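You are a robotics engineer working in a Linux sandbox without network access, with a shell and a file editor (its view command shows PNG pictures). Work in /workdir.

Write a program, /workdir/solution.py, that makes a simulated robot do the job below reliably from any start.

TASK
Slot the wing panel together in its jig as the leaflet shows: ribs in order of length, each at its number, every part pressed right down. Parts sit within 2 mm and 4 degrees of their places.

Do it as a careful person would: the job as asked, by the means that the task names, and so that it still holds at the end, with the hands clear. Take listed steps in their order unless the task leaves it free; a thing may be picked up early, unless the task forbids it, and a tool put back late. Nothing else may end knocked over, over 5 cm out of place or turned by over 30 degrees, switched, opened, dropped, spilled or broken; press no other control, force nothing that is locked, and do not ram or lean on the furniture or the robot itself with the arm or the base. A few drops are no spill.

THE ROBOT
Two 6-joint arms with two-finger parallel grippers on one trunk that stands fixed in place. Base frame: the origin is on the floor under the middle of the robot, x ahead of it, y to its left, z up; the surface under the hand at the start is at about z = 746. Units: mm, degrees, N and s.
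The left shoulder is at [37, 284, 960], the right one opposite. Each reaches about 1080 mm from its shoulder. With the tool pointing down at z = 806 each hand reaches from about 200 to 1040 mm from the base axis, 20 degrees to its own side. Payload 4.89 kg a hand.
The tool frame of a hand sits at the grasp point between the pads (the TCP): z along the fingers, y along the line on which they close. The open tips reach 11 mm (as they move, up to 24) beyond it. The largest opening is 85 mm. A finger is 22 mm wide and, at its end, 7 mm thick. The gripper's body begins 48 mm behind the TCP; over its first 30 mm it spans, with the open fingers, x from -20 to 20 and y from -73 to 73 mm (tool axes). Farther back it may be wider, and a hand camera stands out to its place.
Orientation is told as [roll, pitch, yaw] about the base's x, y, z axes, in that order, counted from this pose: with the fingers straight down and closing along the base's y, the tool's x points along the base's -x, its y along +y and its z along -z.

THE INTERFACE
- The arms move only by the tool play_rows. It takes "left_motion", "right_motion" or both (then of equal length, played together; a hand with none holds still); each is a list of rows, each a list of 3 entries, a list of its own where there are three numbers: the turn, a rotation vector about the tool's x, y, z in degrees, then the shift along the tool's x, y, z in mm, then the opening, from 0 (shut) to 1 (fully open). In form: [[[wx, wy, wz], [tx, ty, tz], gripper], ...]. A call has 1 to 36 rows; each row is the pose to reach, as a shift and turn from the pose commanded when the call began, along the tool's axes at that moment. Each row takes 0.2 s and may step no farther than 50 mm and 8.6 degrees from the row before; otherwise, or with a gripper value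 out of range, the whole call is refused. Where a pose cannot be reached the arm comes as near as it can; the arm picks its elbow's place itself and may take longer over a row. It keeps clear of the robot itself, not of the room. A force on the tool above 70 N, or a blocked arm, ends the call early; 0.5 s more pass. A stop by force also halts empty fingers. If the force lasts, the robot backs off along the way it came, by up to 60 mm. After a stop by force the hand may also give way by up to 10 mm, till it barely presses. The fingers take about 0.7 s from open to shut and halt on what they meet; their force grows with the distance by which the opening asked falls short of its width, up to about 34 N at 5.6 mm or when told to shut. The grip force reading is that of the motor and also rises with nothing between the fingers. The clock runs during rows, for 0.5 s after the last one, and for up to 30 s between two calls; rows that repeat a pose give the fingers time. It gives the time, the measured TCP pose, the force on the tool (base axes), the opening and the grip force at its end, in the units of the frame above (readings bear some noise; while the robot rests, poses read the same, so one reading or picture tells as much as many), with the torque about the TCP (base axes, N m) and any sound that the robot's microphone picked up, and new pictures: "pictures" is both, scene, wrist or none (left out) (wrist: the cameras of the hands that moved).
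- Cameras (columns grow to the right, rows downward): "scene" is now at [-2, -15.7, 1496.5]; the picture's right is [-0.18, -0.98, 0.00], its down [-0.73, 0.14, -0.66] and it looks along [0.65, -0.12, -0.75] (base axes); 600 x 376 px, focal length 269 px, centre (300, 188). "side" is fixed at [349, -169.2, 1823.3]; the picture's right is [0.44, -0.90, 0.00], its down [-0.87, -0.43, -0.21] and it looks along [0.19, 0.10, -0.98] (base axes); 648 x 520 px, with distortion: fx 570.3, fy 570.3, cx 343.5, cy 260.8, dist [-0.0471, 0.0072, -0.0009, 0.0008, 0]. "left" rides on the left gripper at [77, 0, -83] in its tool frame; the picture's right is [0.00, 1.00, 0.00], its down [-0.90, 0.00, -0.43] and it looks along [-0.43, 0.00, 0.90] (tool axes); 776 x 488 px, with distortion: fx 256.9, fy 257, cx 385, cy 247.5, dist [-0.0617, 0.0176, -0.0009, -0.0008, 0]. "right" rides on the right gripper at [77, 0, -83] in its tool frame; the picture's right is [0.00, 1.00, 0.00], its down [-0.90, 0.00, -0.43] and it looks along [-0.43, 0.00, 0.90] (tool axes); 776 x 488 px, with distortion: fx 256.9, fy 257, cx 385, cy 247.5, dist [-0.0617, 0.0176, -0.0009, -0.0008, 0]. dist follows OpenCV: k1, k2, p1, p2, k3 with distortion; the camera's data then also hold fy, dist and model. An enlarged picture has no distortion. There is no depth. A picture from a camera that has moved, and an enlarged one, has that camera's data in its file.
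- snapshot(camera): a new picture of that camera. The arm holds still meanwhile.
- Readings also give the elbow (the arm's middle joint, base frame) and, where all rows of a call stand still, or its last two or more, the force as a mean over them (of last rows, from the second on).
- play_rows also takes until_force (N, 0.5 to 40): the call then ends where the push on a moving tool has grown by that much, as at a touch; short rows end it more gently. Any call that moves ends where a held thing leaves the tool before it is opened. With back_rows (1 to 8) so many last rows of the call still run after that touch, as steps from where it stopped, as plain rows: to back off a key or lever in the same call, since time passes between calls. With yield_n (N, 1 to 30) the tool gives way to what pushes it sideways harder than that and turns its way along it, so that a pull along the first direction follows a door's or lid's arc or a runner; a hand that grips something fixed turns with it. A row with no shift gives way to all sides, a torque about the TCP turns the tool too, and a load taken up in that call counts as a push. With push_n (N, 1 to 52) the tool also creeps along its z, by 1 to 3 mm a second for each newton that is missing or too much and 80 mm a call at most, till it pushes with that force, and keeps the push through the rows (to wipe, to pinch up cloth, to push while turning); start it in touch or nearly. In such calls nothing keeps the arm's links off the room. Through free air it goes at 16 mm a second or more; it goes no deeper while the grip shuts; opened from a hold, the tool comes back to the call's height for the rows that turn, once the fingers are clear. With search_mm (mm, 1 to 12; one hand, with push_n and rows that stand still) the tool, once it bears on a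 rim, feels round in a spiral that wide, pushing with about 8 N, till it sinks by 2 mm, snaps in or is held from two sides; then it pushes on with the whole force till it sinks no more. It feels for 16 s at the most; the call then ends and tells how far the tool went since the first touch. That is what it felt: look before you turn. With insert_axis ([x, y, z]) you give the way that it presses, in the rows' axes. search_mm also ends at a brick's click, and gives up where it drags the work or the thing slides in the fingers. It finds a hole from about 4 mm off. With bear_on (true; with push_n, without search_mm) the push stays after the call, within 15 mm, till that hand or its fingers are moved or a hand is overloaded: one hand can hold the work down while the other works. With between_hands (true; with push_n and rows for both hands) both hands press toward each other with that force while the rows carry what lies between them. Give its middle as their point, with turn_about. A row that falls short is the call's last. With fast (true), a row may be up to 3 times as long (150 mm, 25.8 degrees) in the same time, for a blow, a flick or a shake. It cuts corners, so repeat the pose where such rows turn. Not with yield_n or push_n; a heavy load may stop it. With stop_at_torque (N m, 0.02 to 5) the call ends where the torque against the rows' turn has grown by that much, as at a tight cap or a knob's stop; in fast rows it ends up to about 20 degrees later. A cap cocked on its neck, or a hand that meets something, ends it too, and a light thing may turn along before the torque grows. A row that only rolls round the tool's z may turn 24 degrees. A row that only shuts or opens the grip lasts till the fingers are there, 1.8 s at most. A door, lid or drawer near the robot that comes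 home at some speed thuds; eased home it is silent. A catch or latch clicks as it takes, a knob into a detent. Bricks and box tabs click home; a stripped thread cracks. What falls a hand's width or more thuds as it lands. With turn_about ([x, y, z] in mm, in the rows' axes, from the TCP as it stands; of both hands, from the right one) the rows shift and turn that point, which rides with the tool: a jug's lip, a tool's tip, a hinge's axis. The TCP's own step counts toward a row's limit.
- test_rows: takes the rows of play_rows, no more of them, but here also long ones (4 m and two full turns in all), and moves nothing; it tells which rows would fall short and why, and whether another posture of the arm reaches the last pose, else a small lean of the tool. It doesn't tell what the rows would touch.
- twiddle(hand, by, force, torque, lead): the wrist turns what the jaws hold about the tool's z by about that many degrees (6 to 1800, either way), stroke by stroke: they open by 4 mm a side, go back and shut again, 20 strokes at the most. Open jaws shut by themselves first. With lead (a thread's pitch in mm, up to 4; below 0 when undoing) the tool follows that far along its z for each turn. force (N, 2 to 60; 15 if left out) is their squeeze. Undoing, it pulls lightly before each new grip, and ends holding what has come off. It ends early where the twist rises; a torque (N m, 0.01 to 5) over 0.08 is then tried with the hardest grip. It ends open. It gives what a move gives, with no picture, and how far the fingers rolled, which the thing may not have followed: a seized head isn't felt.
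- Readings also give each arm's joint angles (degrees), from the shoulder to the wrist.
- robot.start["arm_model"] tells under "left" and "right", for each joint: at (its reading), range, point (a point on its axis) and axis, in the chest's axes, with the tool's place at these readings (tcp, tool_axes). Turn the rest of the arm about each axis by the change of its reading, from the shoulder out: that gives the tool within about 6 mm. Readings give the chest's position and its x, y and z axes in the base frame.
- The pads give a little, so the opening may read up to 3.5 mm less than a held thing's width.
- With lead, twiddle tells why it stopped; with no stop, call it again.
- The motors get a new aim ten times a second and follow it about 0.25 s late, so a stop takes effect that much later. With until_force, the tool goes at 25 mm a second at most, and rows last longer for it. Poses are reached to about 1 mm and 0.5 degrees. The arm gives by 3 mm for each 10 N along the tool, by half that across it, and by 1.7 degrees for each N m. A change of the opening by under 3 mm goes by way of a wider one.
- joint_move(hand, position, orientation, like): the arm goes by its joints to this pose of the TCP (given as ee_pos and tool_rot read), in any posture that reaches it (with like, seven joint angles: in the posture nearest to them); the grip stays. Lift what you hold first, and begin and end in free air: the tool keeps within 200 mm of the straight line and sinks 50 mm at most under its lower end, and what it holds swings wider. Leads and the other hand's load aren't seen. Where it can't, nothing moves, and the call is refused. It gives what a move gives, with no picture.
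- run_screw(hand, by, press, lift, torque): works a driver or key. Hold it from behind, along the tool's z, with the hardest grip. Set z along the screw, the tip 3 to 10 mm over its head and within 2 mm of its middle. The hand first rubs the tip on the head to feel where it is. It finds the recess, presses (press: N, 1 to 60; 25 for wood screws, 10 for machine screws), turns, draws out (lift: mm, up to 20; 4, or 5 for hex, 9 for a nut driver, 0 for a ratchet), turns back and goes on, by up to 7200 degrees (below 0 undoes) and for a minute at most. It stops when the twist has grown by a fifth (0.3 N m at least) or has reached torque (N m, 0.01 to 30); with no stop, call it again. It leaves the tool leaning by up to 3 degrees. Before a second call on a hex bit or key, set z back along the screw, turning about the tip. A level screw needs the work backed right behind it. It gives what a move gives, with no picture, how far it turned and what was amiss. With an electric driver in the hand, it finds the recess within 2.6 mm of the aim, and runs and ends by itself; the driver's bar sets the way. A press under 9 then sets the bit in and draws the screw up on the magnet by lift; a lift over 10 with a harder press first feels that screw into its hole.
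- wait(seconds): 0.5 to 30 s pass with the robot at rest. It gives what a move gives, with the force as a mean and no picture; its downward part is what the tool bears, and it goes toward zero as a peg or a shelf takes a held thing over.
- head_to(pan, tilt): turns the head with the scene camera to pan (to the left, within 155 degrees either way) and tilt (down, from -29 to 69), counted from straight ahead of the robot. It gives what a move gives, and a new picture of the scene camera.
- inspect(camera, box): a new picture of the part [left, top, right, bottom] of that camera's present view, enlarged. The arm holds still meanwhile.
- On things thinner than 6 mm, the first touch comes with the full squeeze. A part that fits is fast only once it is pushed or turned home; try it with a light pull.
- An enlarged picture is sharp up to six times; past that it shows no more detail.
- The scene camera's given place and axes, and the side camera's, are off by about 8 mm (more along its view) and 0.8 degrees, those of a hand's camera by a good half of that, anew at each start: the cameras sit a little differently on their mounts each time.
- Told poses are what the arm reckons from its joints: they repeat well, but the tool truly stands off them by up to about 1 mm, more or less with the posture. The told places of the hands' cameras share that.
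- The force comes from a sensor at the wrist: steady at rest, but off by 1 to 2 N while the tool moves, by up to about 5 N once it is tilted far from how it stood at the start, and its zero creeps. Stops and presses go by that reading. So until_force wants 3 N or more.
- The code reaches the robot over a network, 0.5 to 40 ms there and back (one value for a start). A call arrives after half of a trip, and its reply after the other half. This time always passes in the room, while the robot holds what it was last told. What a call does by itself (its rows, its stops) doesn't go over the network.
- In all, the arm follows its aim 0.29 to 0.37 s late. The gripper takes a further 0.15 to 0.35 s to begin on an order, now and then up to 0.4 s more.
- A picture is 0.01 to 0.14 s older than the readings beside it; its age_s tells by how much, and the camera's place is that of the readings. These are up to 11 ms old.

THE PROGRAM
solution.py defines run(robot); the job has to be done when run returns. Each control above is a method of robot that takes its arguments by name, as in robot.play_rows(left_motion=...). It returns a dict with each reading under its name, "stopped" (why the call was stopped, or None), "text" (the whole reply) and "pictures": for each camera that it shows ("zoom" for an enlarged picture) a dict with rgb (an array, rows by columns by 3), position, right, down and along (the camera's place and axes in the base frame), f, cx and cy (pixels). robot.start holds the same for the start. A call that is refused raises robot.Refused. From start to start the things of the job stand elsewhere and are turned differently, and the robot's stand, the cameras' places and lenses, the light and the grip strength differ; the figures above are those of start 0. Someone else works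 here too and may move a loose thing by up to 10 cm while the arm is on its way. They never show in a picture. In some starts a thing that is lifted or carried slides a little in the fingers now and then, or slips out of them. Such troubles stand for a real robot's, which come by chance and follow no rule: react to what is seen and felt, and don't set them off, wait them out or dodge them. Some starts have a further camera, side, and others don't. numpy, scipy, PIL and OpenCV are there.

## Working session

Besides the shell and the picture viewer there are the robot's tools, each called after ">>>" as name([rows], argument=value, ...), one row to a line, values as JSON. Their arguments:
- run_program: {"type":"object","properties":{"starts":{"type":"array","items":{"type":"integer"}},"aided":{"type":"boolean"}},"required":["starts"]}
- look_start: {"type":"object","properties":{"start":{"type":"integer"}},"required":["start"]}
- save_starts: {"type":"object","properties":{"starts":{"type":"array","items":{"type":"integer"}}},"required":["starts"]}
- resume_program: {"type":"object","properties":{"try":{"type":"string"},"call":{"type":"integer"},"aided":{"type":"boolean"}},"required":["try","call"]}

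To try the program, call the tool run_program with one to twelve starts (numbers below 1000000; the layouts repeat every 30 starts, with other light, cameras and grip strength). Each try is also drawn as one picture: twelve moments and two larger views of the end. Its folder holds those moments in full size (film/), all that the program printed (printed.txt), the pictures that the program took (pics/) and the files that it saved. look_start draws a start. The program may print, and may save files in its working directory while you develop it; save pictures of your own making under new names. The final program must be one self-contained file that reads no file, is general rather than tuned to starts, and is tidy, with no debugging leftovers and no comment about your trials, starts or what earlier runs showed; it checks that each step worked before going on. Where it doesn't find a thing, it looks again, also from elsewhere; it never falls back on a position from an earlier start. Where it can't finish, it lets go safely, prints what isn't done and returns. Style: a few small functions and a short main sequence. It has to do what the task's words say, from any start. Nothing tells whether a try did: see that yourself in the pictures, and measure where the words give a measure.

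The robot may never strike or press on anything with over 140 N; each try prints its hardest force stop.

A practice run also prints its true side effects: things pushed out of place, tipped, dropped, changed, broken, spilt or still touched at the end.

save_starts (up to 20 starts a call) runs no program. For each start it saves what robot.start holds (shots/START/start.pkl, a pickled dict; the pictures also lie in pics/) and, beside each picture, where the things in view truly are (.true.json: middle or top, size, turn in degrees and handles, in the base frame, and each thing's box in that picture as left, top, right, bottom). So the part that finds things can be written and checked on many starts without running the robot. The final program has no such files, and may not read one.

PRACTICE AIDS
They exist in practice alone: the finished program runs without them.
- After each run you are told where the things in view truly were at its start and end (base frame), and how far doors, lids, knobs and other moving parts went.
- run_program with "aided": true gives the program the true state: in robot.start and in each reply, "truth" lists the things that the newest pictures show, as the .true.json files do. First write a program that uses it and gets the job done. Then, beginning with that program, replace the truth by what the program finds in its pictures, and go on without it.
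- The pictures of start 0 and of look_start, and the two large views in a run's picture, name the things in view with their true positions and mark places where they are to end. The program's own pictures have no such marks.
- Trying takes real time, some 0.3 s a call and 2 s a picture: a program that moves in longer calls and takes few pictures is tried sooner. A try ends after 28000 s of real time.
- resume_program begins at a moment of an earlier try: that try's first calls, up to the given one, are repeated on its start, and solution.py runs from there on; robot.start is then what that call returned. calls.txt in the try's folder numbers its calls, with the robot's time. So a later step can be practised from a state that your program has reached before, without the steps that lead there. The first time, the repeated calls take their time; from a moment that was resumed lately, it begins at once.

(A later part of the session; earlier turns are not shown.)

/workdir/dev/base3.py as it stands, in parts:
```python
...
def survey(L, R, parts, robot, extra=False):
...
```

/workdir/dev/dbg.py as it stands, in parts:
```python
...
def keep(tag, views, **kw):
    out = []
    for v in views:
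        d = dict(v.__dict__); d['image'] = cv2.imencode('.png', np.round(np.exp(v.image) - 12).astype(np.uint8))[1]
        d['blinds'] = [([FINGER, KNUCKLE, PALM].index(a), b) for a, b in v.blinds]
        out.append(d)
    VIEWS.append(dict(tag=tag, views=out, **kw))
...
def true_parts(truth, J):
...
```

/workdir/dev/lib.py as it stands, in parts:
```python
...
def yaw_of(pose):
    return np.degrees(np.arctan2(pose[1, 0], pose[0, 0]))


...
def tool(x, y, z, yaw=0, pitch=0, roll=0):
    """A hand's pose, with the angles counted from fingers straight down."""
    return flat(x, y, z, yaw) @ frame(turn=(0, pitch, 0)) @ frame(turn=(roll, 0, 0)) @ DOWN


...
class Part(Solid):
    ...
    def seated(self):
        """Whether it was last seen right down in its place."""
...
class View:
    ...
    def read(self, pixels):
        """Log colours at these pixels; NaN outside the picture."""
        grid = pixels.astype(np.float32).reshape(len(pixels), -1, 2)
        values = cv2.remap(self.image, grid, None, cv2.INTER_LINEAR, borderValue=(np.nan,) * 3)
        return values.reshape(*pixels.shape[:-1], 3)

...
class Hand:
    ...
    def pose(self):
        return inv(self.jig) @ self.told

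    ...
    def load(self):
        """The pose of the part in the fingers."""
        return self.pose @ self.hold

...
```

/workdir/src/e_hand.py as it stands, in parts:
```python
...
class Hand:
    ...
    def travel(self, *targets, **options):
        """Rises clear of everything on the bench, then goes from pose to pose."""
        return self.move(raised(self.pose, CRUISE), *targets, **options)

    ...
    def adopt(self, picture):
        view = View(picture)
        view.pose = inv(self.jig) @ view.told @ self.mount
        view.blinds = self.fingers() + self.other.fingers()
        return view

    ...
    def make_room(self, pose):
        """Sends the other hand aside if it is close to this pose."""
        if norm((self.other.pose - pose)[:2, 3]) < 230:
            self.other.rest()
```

```bash
cd /workdir && cat src/d_fit.py src/e_hand.py
```

```text
# ---------------------------------------------------------------- fitting parts to pictures

def seen_edges(part, pose, view, others):
    """Which of the part's edge points this view should show."""
    points = carry(pose, part.points)
    towards = unit(view.eye - points) @ pose[:3, :3]
    facing = np.maximum(*((towards * normals).sum(1) for normals in part.normals)) > .03
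    pixels = view.pixels(points)
    shown = facing & (pixels > 3).all(1) & (pixels < np.array(view.image.shape[1::-1]) - 4).all(1)
    for solid, where in [(part, pose), *view.blinds, *others]:
        if shown.any():
            shown[shown] = ~solid.hides(where, points[shown], view.eye)
    return shown


def edge_profiles(part, pose, view, shown, offsets, blur):
    """Edge strength across each shown point, and how a step of the part moves the point."""
    points = part.points[shown]
    pixels = view.pixels(carry(pose, points))
    along = unit(view.pixels(carry(pose, points + part.tangents[shown] * .1)) - pixels)
    across = along[:, ::-1] * [1, -1]
    scale = view.focal[0] / np.maximum(carry(inv(view.pose) @ pose, points)[:, 2:], 20)
    grid = pixels[:, None, None] + scale[:, None, None] * (
        across[:, None, None] * offsets[:, None, None] + along[:, None, None] * np.linspace(-.8, .8, 5)[:, None])
    sigma = max(blur, .7 / np.median(scale)) / (offsets[1] - offsets[0])
    slope = gaussian_filter1d(view.read(grid).mean(2), sigma, axis=1, order=1) * sigma * 2.5
    step = np.nan_to_num(norm(slope, axis=2))
    moves = [((view.pixels(carry(pose @ frame(d[:3], d[3:]), points)) - pixels) * across).sum(1) / scale[:, 0] * 100
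             for d in np.eye(6) / 100]
    return step / (step + .25), np.transpose(moves)


def fit_part(part, pose, views, play, others=(), fine=.12):
    """Moves the part, within play (shift and turn in its own axes), onto the views' edges.

    Returns the pose and the share of its long edges and of its short edges that were found.
    """
    play, moved = np.array(play, float), np.zeros(6)
    lever = np.array([1, 1, 1, .3, part.length / 115, part.length / 115])
    reach = (play * lever).max()
    while True:
        blur = max(reach / 14, fine)
        offsets = np.linspace(-2.5 * reach - 3, 2.5 * reach + 3, 161)
        masks = [seen_edges(part, pose, view, others) for view in views]
        if sum(mask.sum() for mask in masks) < 12:
            return pose, 0.0, 0.0
        found = [edge_profiles(part, pose, view, mask, offsets, blur) for view, mask in zip(views, masks) if mask.any()]
        strength, moves = (np.concatenate(column) for column in zip(*found))

        def support(steps):
            index = np.clip((steps @ moves.T - offsets[0]) / (offsets[1] - offsets[0]), 0, 159.99)
            whole, rows = index.astype(int), np.arange(len(moves))
            return strength[rows, whole] * (1 - index + whole) + strength[rows, whole + 1] * (index - whole)

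        best, span = np.zeros(6), np.minimum(play, reach / lever)
        for a, b in [(1, 5), (2, 4), (0, 2), (0, 4), (1, 3), (1, 2), (1, 5), (0, 1)]:
            if span[a] or span[b]:
                steps = np.tile(best, (441, 1))
                steps[:, [a, b]] += np.mgrid[-10:11, -10:11].reshape(2, -1).T / 10 * span[[a, b]]
                strain = ((steps + moved) / (play + 1e-6)) ** 2
                best = steps[(support(steps).sum(1) - .3 * (strain + strain ** 4).sum(1)).argmax()]
        pose, moved = pose @ frame(best[:3], best[3:]), moved + best
        if reach < .4:
            break
        reach /= 2.6
    at = support(best)
    beside = np.minimum(*(np.array([np.interp(o + side, offsets, row) for o, row in zip(moves @ best, strength)])
                          for side in (-1.6, 1.6)))
    hit = (at > .2) & (at > 1.5 * beside)
    long = abs(np.concatenate([part.tangents[mask] for mask in masks])[:, 0]) > .8
    return pose, hit[long].sum() / max(long.sum(), 8), hit[~long].sum() / max((~long).sum(), 2)


# ---------------------------------------------------------------- the hands

CAMERA = frame((77, 0, -83)) @ np.array([[0, -.9023, -.4311, 0], [1, 0, 0, 0], [0, -.4311, .9023, 0], [0, 0, 0, 1]])
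FINGER = Solid([(-12, -24), (12, -24), (12, 1), (-12, 1)], 9)
KNUCKLE = Solid([(-20, -100), (20, -100), (20, -24), (-20, -24)], 44)
PALM = Solid([(-38, -120), (38, -120), (38, -46), (-38, -46)], 80)
STILL = [np.eye(4)] * 2
CRUISE = 95.0


class Hand:
    """One arm, with its camera, moved and read in the jig's frame."""

    def __init__(self, robot, side, jig):
        self.robot, self.side, self.jig = robot, side, jig
        self.sign = 1 if side == "left" else -1
        self.mount, self.gap = np.eye(4), 85.0
        self.other = self.part = self.hold = None
        self.note(robot.start)

    def note(self, reply):
        roll, pitch, yaw = reply[f"{self.side}_tool_rot"]
        self.told = tool(*reply[f"{self.side}_ee_pos"], yaw, pitch, roll)
        self.opening = reply[f"{self.side}_opening"]

    @property
    def pose(self):
        return inv(self.jig) @ self.told

    @property
    def load(self):
        """The pose of the part in the fingers."""
        return self.pose @ self.hold

    def play(self, poses, **options):
        """Runs through these poses, given in the tool's present frame."""
        rows = [[turn_of(pose).tolist(), pose[:3, 3].tolist(), self.gap / 85] for pose in poses]
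        reply = self.robot.play_rows(**{f"{self.side}_motion": rows}, **options)
        self.note(reply)
        self.other.note(reply)
        if self.part and (self.opening < 1.5 or "left the tool" in str(reply["stopped"])):
            lost, self.part = self.part, None
            self.grip(20)
            raise Trouble(f"the {lost.name} slipped out of the fingers")
        return reply

    def move(self, *targets, gap=None, stride=40, **options):
        """Goes straight from pose to pose; unless it is feeling its way, it has to arrive."""
        self.gap = self.gap if gap is None else gap
        path, last = [], self.pose
        for target in targets:
            swing = yaw_of(target @ DOWN) - yaw_of(last @ DOWN)
            lean = turn_of(inv(flat(yaw=swing) @ last) @ target)
            shift = target[:3, 3] - last[:3, 3]
            count = int(max(norm(shift) / stride, (abs(swing) + norm(lean)) / 8)) + 1
            for share in np.arange(1, count + 1) / count:
                path.append(flat(yaw=swing * share) @ last @ frame(turn=lean * share))
                path[-1][:3, 3] = last[:3, 3] + shift * share
            last = target
        path.append(last)
        while path:
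            count = len(path) if len(path) <= 30 else 25
            reply = self.play([inv(self.pose) @ pose for pose in path[:count]], **(options if count == len(path) else {}))
            if "until_force" not in options and not near(self.pose, path[count - 1], 8, 5):
                raise Trouble(f"the {self.side} arm did not get where it was sent")
            path = path[count:]
        return reply

    def travel(self, *targets, **options):
        """Rises clear of everything on the bench, then goes from pose to pose."""
        return self.move(raised(self.pose, CRUISE), *targets, **options)

    def settle(self, target):
        """Goes to a pose in free air and takes out what is left of the error."""
        for _ in range(3):
            self.move(target, stride=15)
            if norm((self.pose - target)[:2, 3]) < .4 and near(self.pose, target, 1, .25):
                return

    def nudge(self, shift, rows=1, **options):
        """Shifts the commanded pose, along the jig's axes."""
        shift = np.array(shift, float) @ self.pose[:3, :3]
        return self.play([frame(shift * (k + 1) / rows) for k in range(rows)], **options)

    def grip(self, gap):
        self.gap = gap
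        self.play(STILL)

    def release(self):
        """Opens a little and draws straight back."""
        self.part = None
        self.grip(self.opening + 7)
        self.play([frame((0, 0, -step)) for step in (8, 22, 40)])

    def fingers(self):
        """Solids that stand for the gripper, with their poses."""
        reach = TIP - 13 * (self.opening / 85) ** 2.5
        sides = [(solid, self.pose @ frame((0, side * (self.opening / 2 + out), z)))
                 for solid, out, z in ((FINGER, 4, reach), (FINGER, 4, reach - 14), (KNUCKLE, 19, reach - 10))
                 for side in (-1, 1)]
        return [*sides, (PALM, self.pose)]

    def adopt(self, picture):
        view = View(picture)
        view.pose = inv(self.jig) @ view.told @ self.mount
        view.blinds = self.fingers() + self.other.fingers()
        return view

    def look(self, *targets, **options):
        """Moves and takes a picture."""
        reply = self.move(*targets, targets[-1], pictures="wrist", **options)
        return self.adopt(reply["pictures"][self.side])

    def zoom(self, points):
        """An enlarged picture that holds these points."""
        local = carry(inv(self.pose @ CAMERA @ self.mount), points)
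        slopes = local[:, :2] / np.maximum(local[:, 2:], 10)
        r2 = np.minimum((slopes ** 2).sum(1, keepdims=True), 3)
        pixels = slopes * (1 - .06 * r2 + .018 * r2 ** 2) * self.focal + self.centre
        half = np.clip(np.ptp(pixels, axis=0) / 2 + 18, (66, 42), (380, 240))
        middle = np.clip((pixels.min(0) + pixels.max(0)) / 2, half, self.size - half - 1)
        reply = self.robot.inspect(camera=self.side, box=np.r_[middle - half, middle + half].astype(int).tolist())
        return self.adopt(reply["pictures"]["zoom"])

    def calibrate(self):
        """Finds the jig and the camera's true place by looking at the plan from several sides."""
        first = self.look(tool(130, 0, 190))
        self.focal, self.centre, self.size = first.focal, first.centre, np.array(first.image.shape[1::-1])
        first.pose = first.told
        score, self.jig = spot_board(first, self.jig[2, 3])
        if score < .45:
            raise Trouble("the jig is not under the hand")
        turns = [(0, -20, 0), (100, 0, 20), (0, 15, 0), (-100, 0, -20)]
        views = [self.look(tool(90, 0, 110, *turn)) for turn in turns]
        self.jig, self.mount, share = fit_plan([first, *views], *fit_plan([first], self.jig, self.mount)[:2])
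        print(self.side, 'cal', self.jig[:3, 3], round(yaw_of(self.jig), 2), self.mount[:3, 3], turn_of(self.mount), round(share, 2))  #DBG
        if share < .5:
            raise Trouble("the plan on the jig was not recognised")

    def rest(self):
        """Rises and goes aside."""
        aside = tool(-40, 400 * self.sign, 220)
        if not near(self.pose, aside, 8, 5):
            self.travel(aside)

    def make_room(self, pose):
        """Sends the other hand aside if it is close to this pose."""
        if norm((self.other.pose - pose)[:2, 3]) < 230:
            self.other.rest()
```

```bash
cd /workdir && cat src/g_work.py dev/base3.py dev/dbg.py dev/build.sh dev/sum.py dev/show.py
```

```text
# ---------------------------------------------------------------- picking and fitting a part

def around(part, parts):
    """The other parts with their poses."""
    return [(other, other.pose) for other in parts if other is not part and other.pose is not None]


def places(part):
    return [part.place, part.place @ flat(yaw=180)][:1 + part.symmetric]


def grips(part, others):
    """The ways to take a standing part from above, best first, as tool poses in its frame."""
    def twist(grip):
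        return min(abs(yaw_of(part.pose @ grip @ DOWN)) + 1.5 * abs(yaw_of(place @ grip @ DOWN)) for place in places(part))

    obstacles = np.concatenate([carry(pose, other.points) for other, pose in others])
    steps = (0, -38, 38, -76, 76) if part.long else (0,)
    for step in steps:
        for aside in (0, 2.5, -2.5):
            grip = min((flat(part.grip[0] + step, aside, part.grip[1] + TIP, yaw) @ DOWN for yaw in (0, 180)), key=twist)
            x, y, z = carry(inv(part.pose @ grip), obstacles).T
            if not ((abs(x) < 13) & (abs(y) < part.width / 2 + 12) & (z < TIP)).any():
                yield grip


def confirm(part, view, others, play):
    """Checks in a new picture that the part still stands where it did."""
    pose, sides, ends = fit_part(part, part.pose, [view], play, others)
    note(part.name + ' look', [view], pose, part.pose, sides, ends)  #DBG
    if sides < .6:
        raise Trouble(f"the {part.name} is no longer where it was")
    return pose, ends


def pick(hand, part, others):
    """Takes a standing part from above and lifts it."""
    hand.make_room(part.pose)
    for number, grip in enumerate(grips(part, others)):
        if number == 0:
            above = part.pose @ grip @ frame((25, 0, -120) if part.long else (-30, 0, -75))
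            part.pose, ends = confirm(part, hand.look(raised(hand.pose, CRUISE), above, gap=85), others, (6, 6, 0, 0, 0, 2))
            if ends < .5:
                raise Trouble(f"the {part.name} is no longer where it was")
        over = flat(z=part.height + 3) @ part.pose @ grip
        confirm(part, hand.look(over, gap=part.width + 8), others, (0, 2, 0, 0, 0, .5))
        hand.move(part.pose @ grip, stride=5, until_force=8)
        if hand.pose[2, 3] - TIP - part.pose[2, 3] < max(part.grip[1] + 1.5, min(part.height - 6, 11)):
            hand.grip(0)
            if abs(hand.opening - part.width) > 2:
                hand.release()
                raise Trouble(f"the {part.name} was not between the fingers")
            hand.part, hand.hold = part, inv(hand.pose) @ part.pose
            hand.hold[1, 3] = 0
            hand.move(flat(z=12) @ hand.pose, raised(hand.load, 45) @ inv(hand.hold), stride=20)
            return
        note(part.name + ' blocked', [], hand.pose, part.pose @ grip)  #DBG
        hand.move(over, stride=15)
    raise Trouble(f"there is no room to take the {part.name}")


def bring(hand, poses, height):
    """Carries the held part to this height over the handiest of these poses, which it returns."""
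    goal = min(poses, key=lambda pose: abs(yaw_of(pose @ inv(hand.hold) @ DOWN)))
    start, end = raised(hand.load, 45), raised(goal, 45)
    way = [flat(min(0, 50 - pose[0, 3])) @ pose for pose in (start, end)]
    hand.move(*(pose @ inv(hand.hold) for pose in (*way, end, flat(z=height) @ goal)))
    return goal


def station(part):
    """Where the free hand watches a part go in."""
    x, y = part.place[:2, 3]
    return tool(x - 140, 55, 185, -8, -26) if part.long else tool(x + 20, y - 170, 130, 90, -25)


def anchored(view, part, others):
    """Corrects a picture of a rib by the seated spars that it shows."""
    shifts = []
    for spar, pose in others[:0 if part.long else 2]:
        found, share, _ = fit_part(spar, pose, [view], (0, 2, 0, 0, 0, 0), [pair for pair in others if pair[0] is not spar])
        if share > .7:
            shifts.append((found - pose)[:3, 3])
    if shifts:
        view.pose = frame(-np.mean(shifts, 0)) @ view.pose
    return view


def measure_hold(hand, others):
    """Sees with both cameras how the part sits in the fingers."""
    part = hand.part
    views = [hand.other.zoom(carry(hand.load, part.points)), hand.zoom(carry(hand.pose, [[0, 0, 15], [90, 0, 15]]))]
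    views = [anchored(view, part, others + [(part, hand.load)]) for view in views]
    pose, sides, ends = fit_part(part, hand.load, views, (8, .8, 6, .5, 5, .4), others)
    note(part.name + ' held', views, pose, hand.load, sides, ends)  #DBG
    if min(sides, ends) < .55:
        raise Trouble(f"the {part.name} was not recognised in the fingers")
    hand.hold = inv(hand.pose) @ pose


def seat(hand, place, others):
    """Lowers the held part into its slots, feeling for them, and presses it down."""
    part = hand.part
    for _ in range(4):
        measure_hold(hand, others)
        hand.settle(flat(z=part.lift) @ place @ inv(hand.hold))
        for _ in range(2):
            hand.nudge((0, 0, place[2, 3] - hand.load[2, 3] - 2), 8, until_force=4)
            note(part.name + ' down', [], hand.load, place)  #DBG
            if hand.load[2, 3] < place[2, 3] + 1.5:
                break
            hand.play(STILL, push_n=8, search_mm=2)
            note(part.name + ' search', [], hand.load, place)  #DBG
            if hand.load[2, 3] < place[2, 3] + 1.5:
                break
        if hand.load[2, 3] < place[2, 3] + 1.5:
            for _ in range(3 * part.long):
                slide = (inv(hand.load) @ place)[0, 3]
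                if abs(slide) > .5:
                    hand.nudge(slide * place[:3, 0], 2)
            hand.play(STILL * 2, push_n=15)
            note(part.name + ' press', [], hand.load, place)  #DBG
            return
        hand.move(flat(z=place[2, 3] + part.lift - hand.load[2, 3]) @ hand.pose, stride=8)
    raise Trouble(f"the {part.name} does not go into its slots")


def fit(hand, part, others):
    """Picks a part, seats it and checks it with the other hand's camera."""
    watcher = hand.other
    hand.make_room(part.place)
    pick(hand, part, others)
    place = bring(hand, places(part), part.lift)
    watcher.travel(station(part), gap=85)
    seat(hand, place, others)
    hand.release()
    view = anchored(watcher.zoom(carry(place, part.points)), part, others + [(part, place)])
    part.pose, sides, ends = fit_part(part, place, [view], (3, .5, 6, .5, 2, .4), others)
    note(part.name + ' after', [view], part.pose, place, sides, ends)  #DBG
    if min(sides, ends) < .55 or not part.seated():
        raise Trouble(f"the {part.name} is not down in its place")


def park(hand, others):
    """Stands the held part on the bench in front of the jig."""
    obstacles = np.concatenate([carry(pose, other.points) for other, pose in others])
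    x = max((-100, -140, -180), key=lambda x: min(35, np.maximum(abs(obstacles[:, 0] - x), abs(obstacles[:, 1]) - 180).min()))
    hand.make_room(flat(x))
    bring(hand, [flat(x, 0, TABLE, yaw) for yaw in (90, -90)], 12)
    hand.nudge((0, 0, -16), 8, until_force=4)
    hand.part.pose = flat(*hand.load[:2, 3], TABLE, yaw_of(hand.load))
    hand.release()


def run(robot):
    robot = LOG[0] = Logger(robot)
    try: go(robot)
    finally: dump()
def survey(L, R, parts, robot, extra=False):
    sv = []
    L.rest()
    for x, y in ((150, -290), (150, 0)) + ((0, -60),) * extra: sv.append(R.look(raised(R.pose, CRUISE), tool(x, y, 230, 0, 15), gap=85))
    T = true_parts(robot.truth, R.jig)
    R.move(tool(150, -430, 230, 0, 15)); sv.append(R.look(R.pose)); T.update(true_parts(robot.truth, R.jig))
    for y in (335,) + (90,) * extra: sv.append(L.look(raised(L.pose, CRUISE), tool(150, y, 230, 0, 15), gap=85)); T.update(true_parts(robot.truth, R.jig))
    keep('survey', sv, truth=T, n=robot.n)
    for part in parts:
        if part.name not in T: print('NOT IN VIEW', part.name); continue
        pose, tilt, ft = T[part.name]
        if part.pose is not None and not near(pose, part.pose, 2.5, 2) and not (part.symmetric and near(pose @ flat(yaw=180), part.pose, 2.5, 2)):
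            print('  CHANGED', part.name, part.pose[:3, 3], round(yaw_of(part.pose)), '->', pose[:3, 3], round(yaw_of(pose)), tilt, ft)
        elif part.pose is not None and part.seated(): continue
        part.pose = pose; part.lying = tilt > 8
def go(robot):
    score, jig = spot_board(View(robot.start['pictures']['scene']), 752)
    L, R = Hand(robot, 'left', jig), Hand(robot, 'right', jig)
    L.other, R.other = R, L
    L.rest(); R.calibrate(); R.rest(); L.calibrate()
    print('JIG', R.jig[:3, 3].round(2).tolist(), round(yaw_of(R.jig), 3), L.jig[:3, 3].round(2).tolist(), round(yaw_of(L.jig), 3))
    parts = kit()
    for attempt in range(5):
        try:
            survey(L, R, parts, robot, attempt > 0)
            for part in parts:
                if part.seated() or part.lying: continue
                for loose in parts[parts.index(part) + 1:]:
                    x, y, z = carry(loose.pose, loose.points).T
                    if not loose.seated() and not loose.lying and ((abs(x - 85) < 105) & (abs(y) < 170)).any():
                        h = R if loose.long else L
                        pick(h, loose, around(loose, parts)); park(h, around(loose, parts))
                fit(R if part.long else L, part, around(part, parts))
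            break
        except Trouble as e:
            print('TROUBLE', robot.n, e)
            for h in (L, R):
                if h.part: park(h, around(h.part, parts))
    survey(L, R, parts, robot)
    R.rest(); L.rest()
    print('END', [p.name for p in parts if not p.seated()])
# ---- development helpers
import pickle, time
np.set_printoptions(precision=2, suppress=True, linewidth=170)
def draw(view, items, others=()):
    im = np.clip(np.exp(view.image) - 12, 0, 255).astype(np.uint8)
    im = cv2.resize(im, None, fx=2, fy=2, interpolation=cv2.INTER_CUBIC)
    for part, pose in items:
        m = seen_edges(part, pose, view, others)
        for u in view.pixels(carry(pose, part.points[m])):
            cv2.circle(im, tuple(int(round(a)) for a in (u * 2 + .5) * 4), 5, (0, 80, 255), -1, cv2.LINE_AA, 2)
    return im[..., ::-1]
def p6(T): return np.r_[T[:3, 3], turn_of(T)]
class Logger:
    def __init__(s, robot):
        s.r = robot; s.start = robot.start; s.Refused = robot.Refused; s.truth = list(robot.start.get('truth', [])); s.n = 0; s.times = []; s.last = robot.start
    def __getattr__(s, name):
        def call(**kw):
            t0 = time.time(); r = getattr(s.r, name)(**kw); s.n += 1
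            s.times.append((name, time.time() - t0, r.get('t', 0), len(r.get('pictures') or ())))
            if r.get('truth'): s.truth = r['truth']
            if 't' in r: s.last = r
            snd = [l[:160] for l in r['text'].split('\n') if name in ('play_rows', 'wait') and not l.startswith(('left', 'right', 'chest', 'head', 't:', 'stopped', 'pictures', 'truth')) and l.strip()]
            snd = [l for l in snd if 'since the first touch' not in l]
            if (r.get("stopped") and "as was asked" not in r["stopped"] and 'it sank' not in r['stopped']) or snd: print('   [%d t=%s]' % (s.n, r.get('t')), str(r.get('stopped'))[:150], snd)
            return r
        return call
VIEWS = []
def keep(tag, views, **kw):
    out = []
    for v in views:
        d = dict(v.__dict__); d['image'] = cv2.imencode('.png', np.round(np.exp(v.image) - 12).astype(np.uint8))[1]
        d['blinds'] = [([FINGER, KNUCKLE, PALM].index(a), b) for a, b in v.blinds]
        out.append(d)
    VIEWS.append(dict(tag=tag, views=out, **kw))
def dump(): print(' ' * 2600); dump2()
def dump2(): pickle.dump(VIEWS, open('views.pkl', 'wb'))
def load(run):
    L = pickle.load(open(run + '/views.pkl', 'rb'))
    for e in L:
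        vs = []
        for d in e['views']:
            v = View.__new__(View); v.__dict__.update(d)
            v.image = np.log(cv2.imdecode(d['image'], 1).astype(np.float32) + 12)
            v.blinds = [([FINGER, KNUCKLE, PALM][a], b) for a, b in d['blinds']]
            vs.append(v)
        e['views'] = vs
    return L
def true_parts(truth, J):
    out = {}
    for t in truth:
        n = t['name'].replace(' strip', '')
        if n == 'wing rib':
            L = max(t['size']); n = 'rib %d' % round((180 - L) / 9); T = flat(*t['centre'][:2], t['foot_top_z'][0], t['yaw'] + 90) @ flat(45.4 - L / 2)
        elif 'spar' in n or 'edge' in n:
            T = flat(*t['centre'][:2], t['foot_top_z'][0], t['yaw'] + 180)
        else: continue
        out[n] = (inv(J) @ T, t['tilt'], t['foot_top_z'])
    return out
LOG = [None]
def note(tag, views, pose=None, ref=None, *shares):
    r = LOG[0]
    if views: keep(tag, views, pose=pose, ref=ref, truth=list(r.truth) if r else None, n=r and r.n)
    print('%4d %5.0f %-22s' % (r.n if r else 0, r.last['t'] if r else 0, tag), p6(inv(ref) @ pose) if ref is not None else '', *['%.2f' % s for s in shares])
#!/bin/bash
# build.sh [extra files]: concatenates src into solution.py (lib.py is the same, for offline use)
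cd /workdir; cat src/[a-y]_*.py > dev/lib.py; cat dev/lib.py "$@" > solution.py
import sys,re,numpy as np
for d in sys.argv[1:]:
    print('==',d); n={}
    for l in open(d+'/printed.txt'):
        l=l.rstrip()
        if not l.strip() or l.startswith(('left cal','right cal')): continue
        m=re.match(r'\s*(\d+)\s+(\d+) (.*?) (look|held|down|search|press|after|blocked)\s+\[(.*)\](.*)',l)
        if not m: print(l[:170]); continue
        k=m[4]; v=np.array(m[5].split(),float); sh=[float(a) for a in m[6].split()]
        n[k]=n.get(k,0)+1
        odd={'look':lambda:abs(v[:2]).max()>2.5 or sh[0]<.85,'held':lambda:abs(v[0])>2 or abs(v[2])>1.5 or abs(v[4])>.7 or min(sh)<.72,'down':lambda:v[2]>10.5,'search':lambda:v[2]>1.5,'press':lambda:False,
             'after':lambda:abs(v[:3]).max()>1.1 or min(sh)<.68,'blocked':lambda:True}[k]()
        if odd: print(l[:130])
    print(n)
import sys
exec(open('/workdir/dev/lib.py').read()); exec(open('/workdir/dev/dbg.py').read())
L=load(sys.argv[1]); K={p.name:p for p in kit()}
ims=[]
for pat in sys.argv[2:]:
    for i,e in enumerate(L):
        if e['tag']==pat or str(i)==pat:
            n=[k for k in K if e['tag'].startswith(k)]
            for v in e['views']:
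                im=draw(v,[(K[n[0]],e['pose'])] if n and e.get('pose') is not None else [])
                im=cv2.resize(im,(970,610),interpolation=cv2.INTER_AREA); cv2.putText(im,f"{i} {e['tag']}",(5,20),0,.7,(0,255,255),2); ims.append(im)
if len(ims)%2: ims.append(ims[0]*0)
cv2.imwrite('/workdir/pics/s.png',np.vstack([np.hstack(ims[i:i+2]) for i in range(0,len(ims),2)]))
```

```bash
cd /workdir && python dev/sum.py runs/018_start26; cat dev/t3.py dev/x1.py; ls runs/018_start26 runs/018_start26/pics | head -30; ls shots/0 shots/0/pics; nproc
```

```text
== runs/018_start26
{}
exec(open('/workdir/dev/lib.py').read()); exec(open('/workdir/dev/dbg.py').read())
rows=[]
for run,k,vi in (('017_start27',0,0),('017_start21',0,0),('017_start26',0,3),('017_start3',0,1)):
    e=[e for e in load('../runs/'+run) if e['tag']=='survey'][k]; v=e['views'][vi]
    im=v.image
    white=np.nanmedian(v.colours(plane(np.arange(0,200,5.),np.arange(-150,150,5.),0)).reshape(-1,3),0)
    table=np.nanmedian(v.colours(plane(np.arange(-120,-60,5.),np.arange(-300,300,5.),-12)).reshape(-1,3),0)
    print(run,np.exp(white),np.exp(table),table-white)
    d=cv2.GaussianBlur(im,(0,0),.6)-table
    br=d[...,1]; ye=d[...,1]-d[...,2]; rd=d[...,0]-d[...,1]
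    f=lambda a,s: np.clip(128+a*s,0,255).astype(np.uint8)
    g=lambda a: cv2.cvtColor(a,cv2.COLOR_GRAY2BGR)
    rows.append(np.hstack([g(f(br,150)),g(f(ye,400)),g(f(rd,500))])[20:370])
cv2.imwrite('/workdir/pics/s.png',np.vstack(rows))
def run(robot):
    robot = LOG[0] = Logger(robot)
    L, R = Hand(robot, 'left', flat(589.17, -30.39, 752.28, .037)), Hand(robot, 'right', flat(590.26, -29.57, 752.09, .072))
    L.other, R.other = R, L
    R.gap = 0
    v = L.look(L.pose); L.focal, L.centre, L.size = v.focal, v.centre, np.array(v.image.shape[1::-1])
    part = kit()[3]
    for post in (tool(-10, 40, 150, 0, -35), tool(10, 60, 190, -10, -25), tool(30, 110, 200, -25, -20), tool(50, 150, 180, -40, -15)):
        try: L.move(post)
        except Trouble as e: print(e, p6(inv(post) @ L.pose))
        v = L.zoom(carry(flat(z=14) @ part.place, part.points)); keep('x', [v])
    dump2()
runs/018_start26:
calls.txt
film
film.png
pics
printed.txt
solution.py
views.pkl

runs/018_start26/pics:
118_left.json
118_left.png
120_zoom.json
120_zoom.png
123_zoom.json
123_zoom.png
125_zoom.json
125_zoom.png
127_zoom.json
127_zoom.png
shots/0:
pics
start.pkl

shots/0/pics:
000_left.json
000_left.png
000_left.true.json
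000_right.json
000_right.png
000_right.true.json
000_scene.json
000_scene.png
000_scene.true.json
000_side.json
000_side.png
000_side.true.json
2
```

View /workdir/start0/pics/000_scene.png

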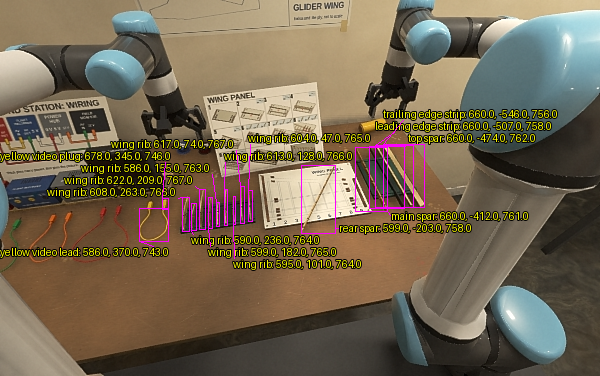

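```bash
cd /workdir/dev && cat > t4.py <<'EOF'
exec(open('/workdir/dev/lib.py').read()); exec(open('/workdir/dev/dbg.py').read())
import sys
run,k=sys.argv[1],int(sys.argv[2])
e=[e for e in load('../runs/'+run) if e['tag']=='survey'][k]
ims=[np.clip(np.exp(v.image)-12,0,255).astype(np.uint8)[...,::-1] for v in e['views']]
if len(ims)%2: ims.append(ims[0]*0)
cv2.imwrite('/workdir/pics/s.png',np.vstack([np.hstack(ims[i:i+2]) for i in range(0,len(ims),2)]))
for n,(p,t,f) in e['truth'].items(): print(n,p[:3,3],round(yaw_of(p),1),t,f)
for v in e['views']: print(v.eye, v.pose[:3,2])
EOF
python t4.py 017_start27 0
```

```text
rib 4 [ 41.7  442.48   0.3 ] 0.2 0 [752.0, 779.0]
rib 8 [ 41.78 415.48   0.3 ] 0.2 0 [752.0, 775.0]
rib 1 [ 41.36 388.48   0.3 ] 0.2 0 [752.0, 782.0]
rib 6 [ 41.94 361.48   0.3 ] 0.2 0 [752.0, 777.0]
rib 9 [ 41.52 334.48   0.3 ] 0.2 0 [752.0, 774.0]
rib 3 [ 41.61 307.48   0.3 ] 0.2 0 [752.0, 780.0]
rib 7 [ 41.69 280.48   0.3 ] 0.2 0 [752.0, 776.0]
rib 2 [ 42.27 253.48   0.3 ] 0.2 0 [752.0, 781.0]
rib 5 [ 41.85 226.48   0.3 ] 0.2 0 [752.0, 778.0]
main spar [ 121.34 -232.28    0.3 ] -179.8 0 [752.0, 770.0]
rear spar [ 49.78 -48.5    0.3 ] -24.8 0 [752.0, 765.0]
top spar [ 116.25 -205.3   -11.7 ] -179.8 0 [740.0, 760.0]
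leading edge [ 180.   -451.11  -11.7 ] -169.8 0 [740.0, 752.0]
trailing edge [ 121.74 -366.28    0.3 ] -179.8 0 [752.0, 760.0]
[  99.   -290.13  325.79] [ 0.17  0.   -0.99]
[ 99.33   0.17 325.89] [ 0.17  0.   -0.98]
[ 100.06 -429.55  326.21] [ 0.18 -0.   -0.98]
[ 93.91 334.03 337.19] [ 0.18 -0.   -0.98]
```

View /workdir/pics/s.png

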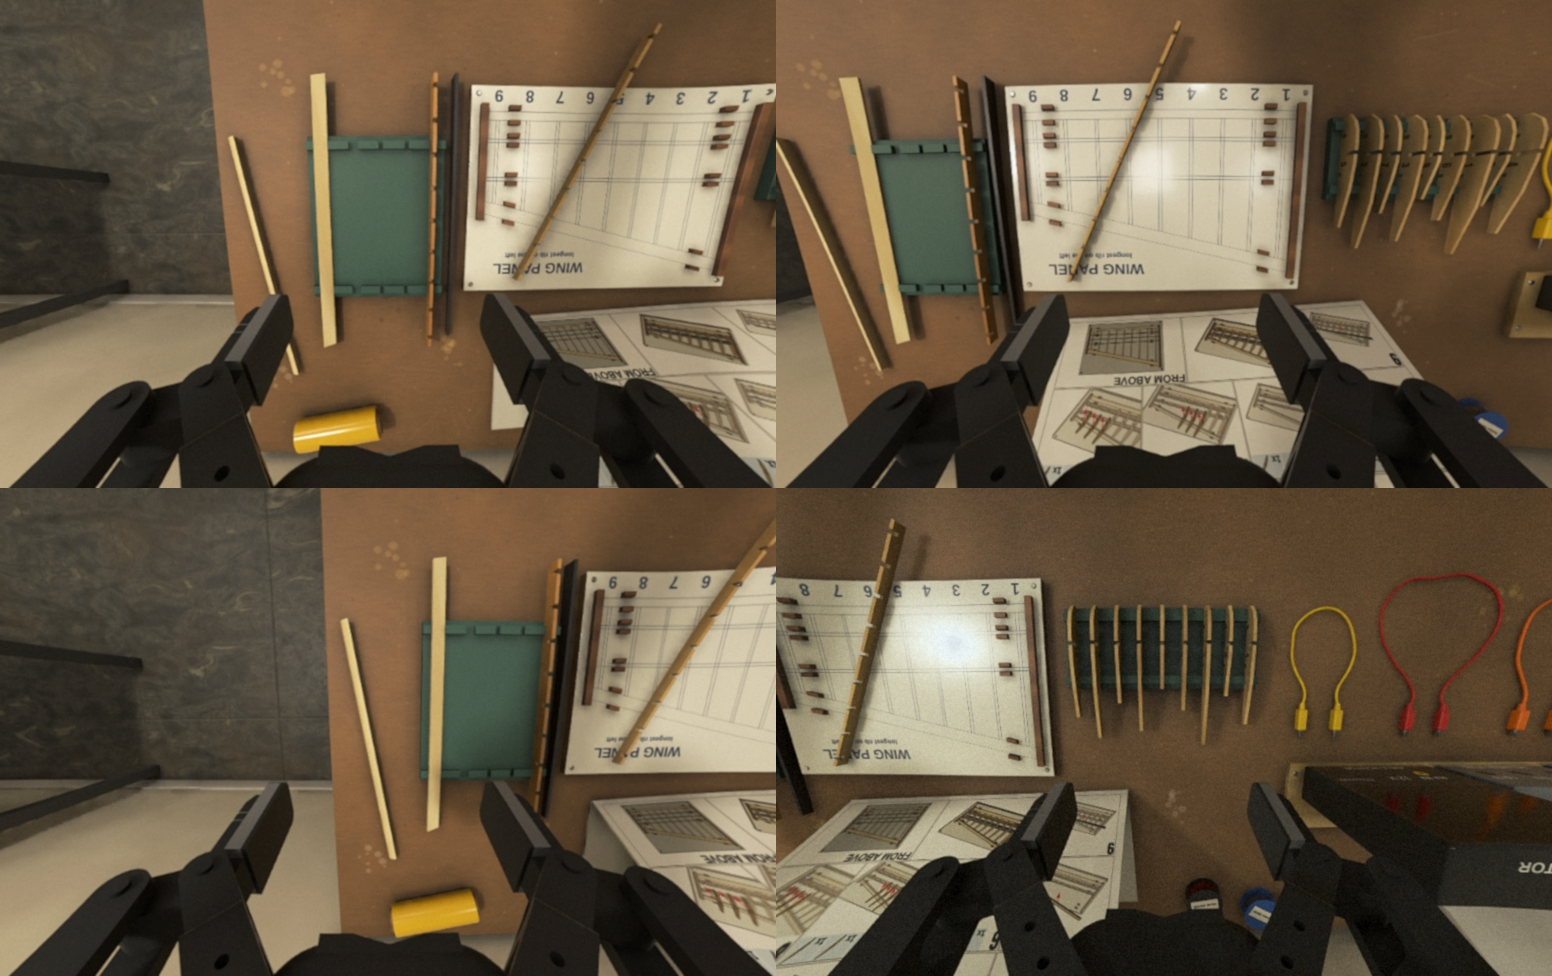

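```bash
cd /workdir && python - <<'EOF'
import re
p='src/e_hand.py'; s=open(p).read()
s=s.replace('''        reply = self.robot.inspect(camera=self.side, box=np.r_[middle - half, middle + half].astype(int).tolist())
        return self.adopt(reply["pictures"]["zoom"])
''','''        return self.enlarge(np.r_[middle - half, middle + half].astype(int).tolist())

    def enlarge(self, box):
        return self.adopt(self.robot.inspect(camera=self.side, box=box)["pictures"]["zoom"])
''')
s=s.replace('''            lost, self.part = self.part, None
''','''            print('DROP at', self.load[:3, 3], 'from', self.part.pose[:3, 3], 'opening', self.opening)  #DBG
            lost, self.part = self.part, None
''')
open(p,'w').write(s)
p='dev/base3.py'; s=open(p).read()
a=s.index('def survey'); b=s.index("    keep('survey'")
s=s[:a]+'''def survey(L, R, parts, robot, extra=False):
    sv = []; T = {}
    for h, ys in ((R, (0, -150, -300, -450)), (L, (150, 300, 450))):
        for y in ys:
            post = tool(190, y, 330, 0, 15) if y % 300 else tool(95, y, 345)
            h.make_room(post)
            h.travel(post, post, gap=85); sv.append(h.enlarge([150, 0, 626, 300])); T.update(true_parts(robot.truth, R.jig))
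'''+s[b:]
s=s.replace('range(5)','range(8)')
s=s.replace("        elif part.pose is not None and part.seated(): continue\n","        elif part.pose is not None and part.seated(): continue\n")
s=s.replace("part.lying = tilt > 8","part.lying = tilt > 5")
open(p,'w').write(s)
EOF
cat dev/base3.py | head -22; dev/build.sh dev/dbg.py dev/base3.py
```

```text
def run(robot):
    robot = LOG[0] = Logger(robot)
    try: go(robot)
    finally: dump()
def survey(L, R, parts, robot, extra=False):
    sv = []; T = {}
    for h, ys in ((R, (0, -150, -300, -450)), (L, (150, 300, 450))):
        for y in ys:
            post = tool(190, y, 330, 0, 15) if y % 300 else tool(95, y, 345)
            h.make_room(post)
            h.travel(post, post, gap=85); sv.append(h.enlarge([150, 0, 626, 300])); T.update(true_parts(robot.truth, R.jig))
    keep('survey', sv, truth=T, n=robot.n)
    for part in parts:
        if part.name not in T: print('NOT IN VIEW', part.name); continue
        pose, tilt, ft = T[part.name]
        if part.pose is not None and not near(pose, part.pose, 2.5, 2) and not (part.symmetric and near(pose @ flat(yaw=180), part.pose, 2.5, 2)):
            print('  CHANGED', part.name, part.pose[:3, 3], round(yaw_of(part.pose)), '->', pose[:3, 3], round(yaw_of(pose)), tilt, ft)
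        elif part.pose is not None and part.seated(): continue
        part.pose = pose; part.lying = tilt > 5
def go(robot):
    score, jig = spot_board(View(robot.start['pictures']['scene']), 752)
    L, R = Hand(robot, 'left', jig), Hand(robot, 'right', jig)
```

>>> run_program(starts=[25,6], aided=true)

```text
start 25: the program ran to its end; ended at 640 s after 349 calls; force stops 0; side effects: none; picture: runs/019_start25/film.png
truly, at the start (base frame, mm): wing rib middle [659.0, 463.0, 766.0], turned -90.0 degrees; wing rib middle [641.0, 436.0, 764.0], turned -90.0 degrees; wing rib middle [672.0, 409.0, 767.0], turned -90.0 degrees; wing rib middle [650.0, 382.0, 765.0], turned -90.0 degrees; wing rib middle [636.0, 355.0, 763.0], turned -90.0 degrees; wing rib middle [663.0, 328.0, 766.0], turned -90.0 degrees; wing rib middle [645.0, 301.0, 764.0], turned -90.0 degrees; wing rib middle [668.0, 274.0, 767.0], turned -90.0 degrees; wing rib middle [654.0, 247.0, 765.0], turned -90.0 degrees; main spar middle [710.0, -212.0, 761.0], turned 0.0 degrees; rear spar middle [710.0, -243.0, 758.0], turned 0.0 degrees; top spar middle [710.0, -274.0, 762.0], turned 0.0 degrees; leading edge strip middle [583.0, 23.0, 758.0], turned -13.0 degrees; trailing edge strip middle [710.0, -346.0, 756.0], turned 0.0 degrees; yellow video lead middle [636.0, 569.0, 743.0]; yellow video plug middle [729.0, 545.0, 746.0], turned -90.0 degrees
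truly, at the end (base frame, mm): wing rib middle [662.0, 58.0, 765.0], turned -90.0 degrees; wing rib middle [644.0, -94.0, 764.0], turned -90.0 degrees; wing rib middle [676.0, 172.0, 767.0], turned -90.0 degrees; wing rib middle [653.0, -18.0, 765.0], turned -90.0 degrees; wing rib middle [640.0, -132.0, 763.0], turned -90.0 degrees; wing rib middle [664.0, 219.0, 746.0], turned -89.0 degrees; wing rib middle [649.0, -56.0, 764.0], turned -90.0 degrees; wing rib middle [671.0, 134.0, 767.0], turned -90.0 degrees; wing rib middle [658.0, 20.0, 765.0], turned -90.0 degrees; main spar middle [614.0, 20.0, 761.0], turned 90.0 degrees; rear spar middle [660.0, 20.0, 758.0], turned 90.0 degrees; top spar middle [636.0, 20.0, 773.0], turned -90.0 degrees; leading edge strip middle [585.0, 20.0, 758.0], turned -90.0 degrees; trailing edge strip middle [734.0, 19.0, 756.0], turned -103.0 degrees; yellow video lead middle [636.0, 569.0, 743.0]; yellow video plug middle [729.0, 545.0, 746.0], turned -90.0 degrees

start 6: the program ran to its end; ended at 579 s after 298 calls; force stops 0; side effects: none; picture: runs/019_start6/film.png
truly, at the start (base frame, mm): wing rib middle [609.0, 463.0, 766.0], turned -90.0 degrees; wing rib middle [591.0, 436.0, 764.0], turned -90.0 degrees; wing rib middle [622.0, 409.0, 767.0], turned -90.0 degrees; wing rib middle [600.0, 382.0, 765.0], turned -90.0 degrees; wing rib middle [586.0, 355.0, 763.0], turned -90.0 degrees; wing rib middle [613.0, 328.0, 766.0], turned -90.0 degrees; wing rib middle [595.0, 301.0, 764.0], turned -90.0 degrees; wing rib middle [618.0, 274.0, 767.0], turned -90.0 degrees; wing rib middle [604.0, 247.0, 765.0], turned -90.0 degrees; main spar middle [660.0, -212.0, 761.0], turned 0.0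 degrees; rear spar middle [588.0, -416.0, 746.0], turned 172.0 degrees; top spar middle [660.0, -274.0, 762.0], turned 0.0 degrees; leading edge strip middle [660.0, -307.0, 758.0], turned 0.0 degrees; trailing edge strip middle [660.0, -346.0, 756.0], turned 0.0 degrees; yellow video plug middle [679.0, 545.0, 746.0], turned -90.0 degrees; yellow video lead middle [586.0, 569.0, 743.0]
truly, at the end (base frame, mm): wing rib middle [613.0, 58.0, 765.0], turned -90.0 degrees; wing rib middle [594.0, -94.0, 764.0], turned -90.0 degrees; wing rib middle [626.0, 172.0, 767.0], turned -90.0 degrees; wing rib middle [603.0, -18.0, 765.0], turned -90.0 degrees; wing rib middle [590.0, -132.0, 763.0], turned -90.0 degrees; wing rib middle [617.0, 96.0, 766.0], turned -90.0 degrees; wing rib middle [599.0, -56.0, 764.0], turned -90.0 degrees; wing rib middle [622.0, 134.0, 767.0], turned -90.0 degrees; wing rib middle [608.0, 20.0, 765.0], turned -90.0 degrees; main spar middle [564.0, 20.0, 761.0], turned 90.0 degrees; rear spar middle [610.0, 20.0, 758.0], turned -90.0 degrees; top spar middle [586.0, 20.0, 773.0], turned -90.0 degrees; leading edge strip middle [535.0, 20.0, 758.0], turned -90.0 degrees; trailing edge strip middle [684.0, 19.0, 756.0], turned -103.0 degrees; yellow video lead middle [586.0, 569.0, 743.0]; yellow video plug middle [679.0, 545.0, 746.0], turned -90.0 degrees
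```

```bash
cd /workdir; python dev/sum.py runs/019*; cd dev; python t4.py 019_start25 -1 | tail -22
```

```text
== runs/019_start25
JIG [590.04, 19.11, 751.35] -0.032 [590.28, 20.71, 752.21] -0.041
  28    68 leading edge look      [-0.26  1.14  0.    0.    0.    0.27] 0.75 1.00
  29    70 leading edge look      [-0.   -0.05  0.    0.    0.   -0.04] 0.79 0.00
  45   102 main spar held         [ 0.31  0.65 -1.78  0.1  -0.03 -0.17] 0.98 0.90
TROUBLE 91 the trailing edge is no longer where it was
DROP at [ 41.52 307.72  44.85] from [ 41.92 308.05   0.65] opening 0.0
TROUBLE 165 the rib 3 slipped out of the fingers
   [185 t=338.3] stopped in row 10 (left hand): the held thing left the tool; the commanded pose is now the measured one []
DROP at [45.65 75.21 34.75] from [ 39.74 308.14   0.65] opening 0.0
TROUBLE 186 the rib 3 slipped out of the fingers
  CHANGED rib 3 [ 39.74 308.14   0.65] 0 -> [ 41.75 207.92 -11.35] 0 29 [740.0, 766.0]
 267   491 rib 7 held             [-0.28  0.73 -3.42 -0.2   1.44 -0.12] 0.81 0.93
 286   528 rib 8 held             [-0.62  0.16 -0.53 -0.3   1.14 -0.08] 0.81 0.92
 315   587 top spar look          [-0.05  1.06  0.    0.    0.    0.05] 0.83 1.00
  CHANGED rib 3 [ 41.75 207.92 -11.35] 0 -> [ 42.76 199.37 -11.35] 1 72 [740.0, 752.0]
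END ['rib 3']
{'look': 33, 'held': 13, 'down': 13, 'press': 13, 'after': 13, 'search': 6}
== runs/019_start6
JIG [540.88, 18.56, 752.44] 0.044 [539.72, 20.65, 751.91] 0.047
END []
{'look': 28, 'held': 14, 'down': 14, 'search': 6, 'press': 14, 'after': 14}
rib 4 [45.34 38.92  0.65] 0.0 0 [752.0, 779.0]
rib 8 [  45.43 -113.08    0.65] 0.0 0 [752.0, 775.0]
rib 1 [ 45.78 152.92   0.65] 0.0 0 [752.0, 782.0]
rib 6 [ 45.38 -37.08   0.65] 0.0 0 [752.0, 777.0]
rib 9 [  45.95 -151.08    0.65] 0.0 0 [752.0, 774.0]
rib 3 [ 42.76 199.37 -11.35] 1.0 72 [740.0, 752.0]
rib 7 [ 45.9  -75.08   0.65] 0.0 0 [752.0, 776.0]
rib 2 [ 45.3  114.92   0.65] 0.0 0 [752.0, 781.0]
rib 5 [45.86  0.92  0.65] 0.0 0 [752.0, 778.0]
main spar [23.96  0.91  0.65] -90.0 0 [752.0, 770.0]
rear spar [69.96  0.93  0.65] -90.0 0 [752.0, 765.0]
top spar [45.96  0.92 11.65] 90.0 0 [763.0, 783.0]
leading edge [-5.04  0.89  0.65] 90.0 0 [752.0, 764.0]
trailing edge [143.96  -0.03   0.65] 77.0 0 [752.0, 760.0]
[ 21.87  -5.36 418.85] [ 0.43 -0.   -0.9 ]
[ 136.02 -150.35  420.09] [ 0.2  -0.01 -0.98]
[  24.28 -306.07  419.22] [ 0.42 -0.   -0.91]
[ 140.45 -455.84  419.43] [ 0.19  0.   -0.98]
[138.51 150.42 427.94] [ 0.18 -0.   -0.98]
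[ 20.79 301.33 426.46] [ 0.42 -0.01 -0.91]
[140.1  450.52 428.64] [ 0.18  0.   -0.98]
```

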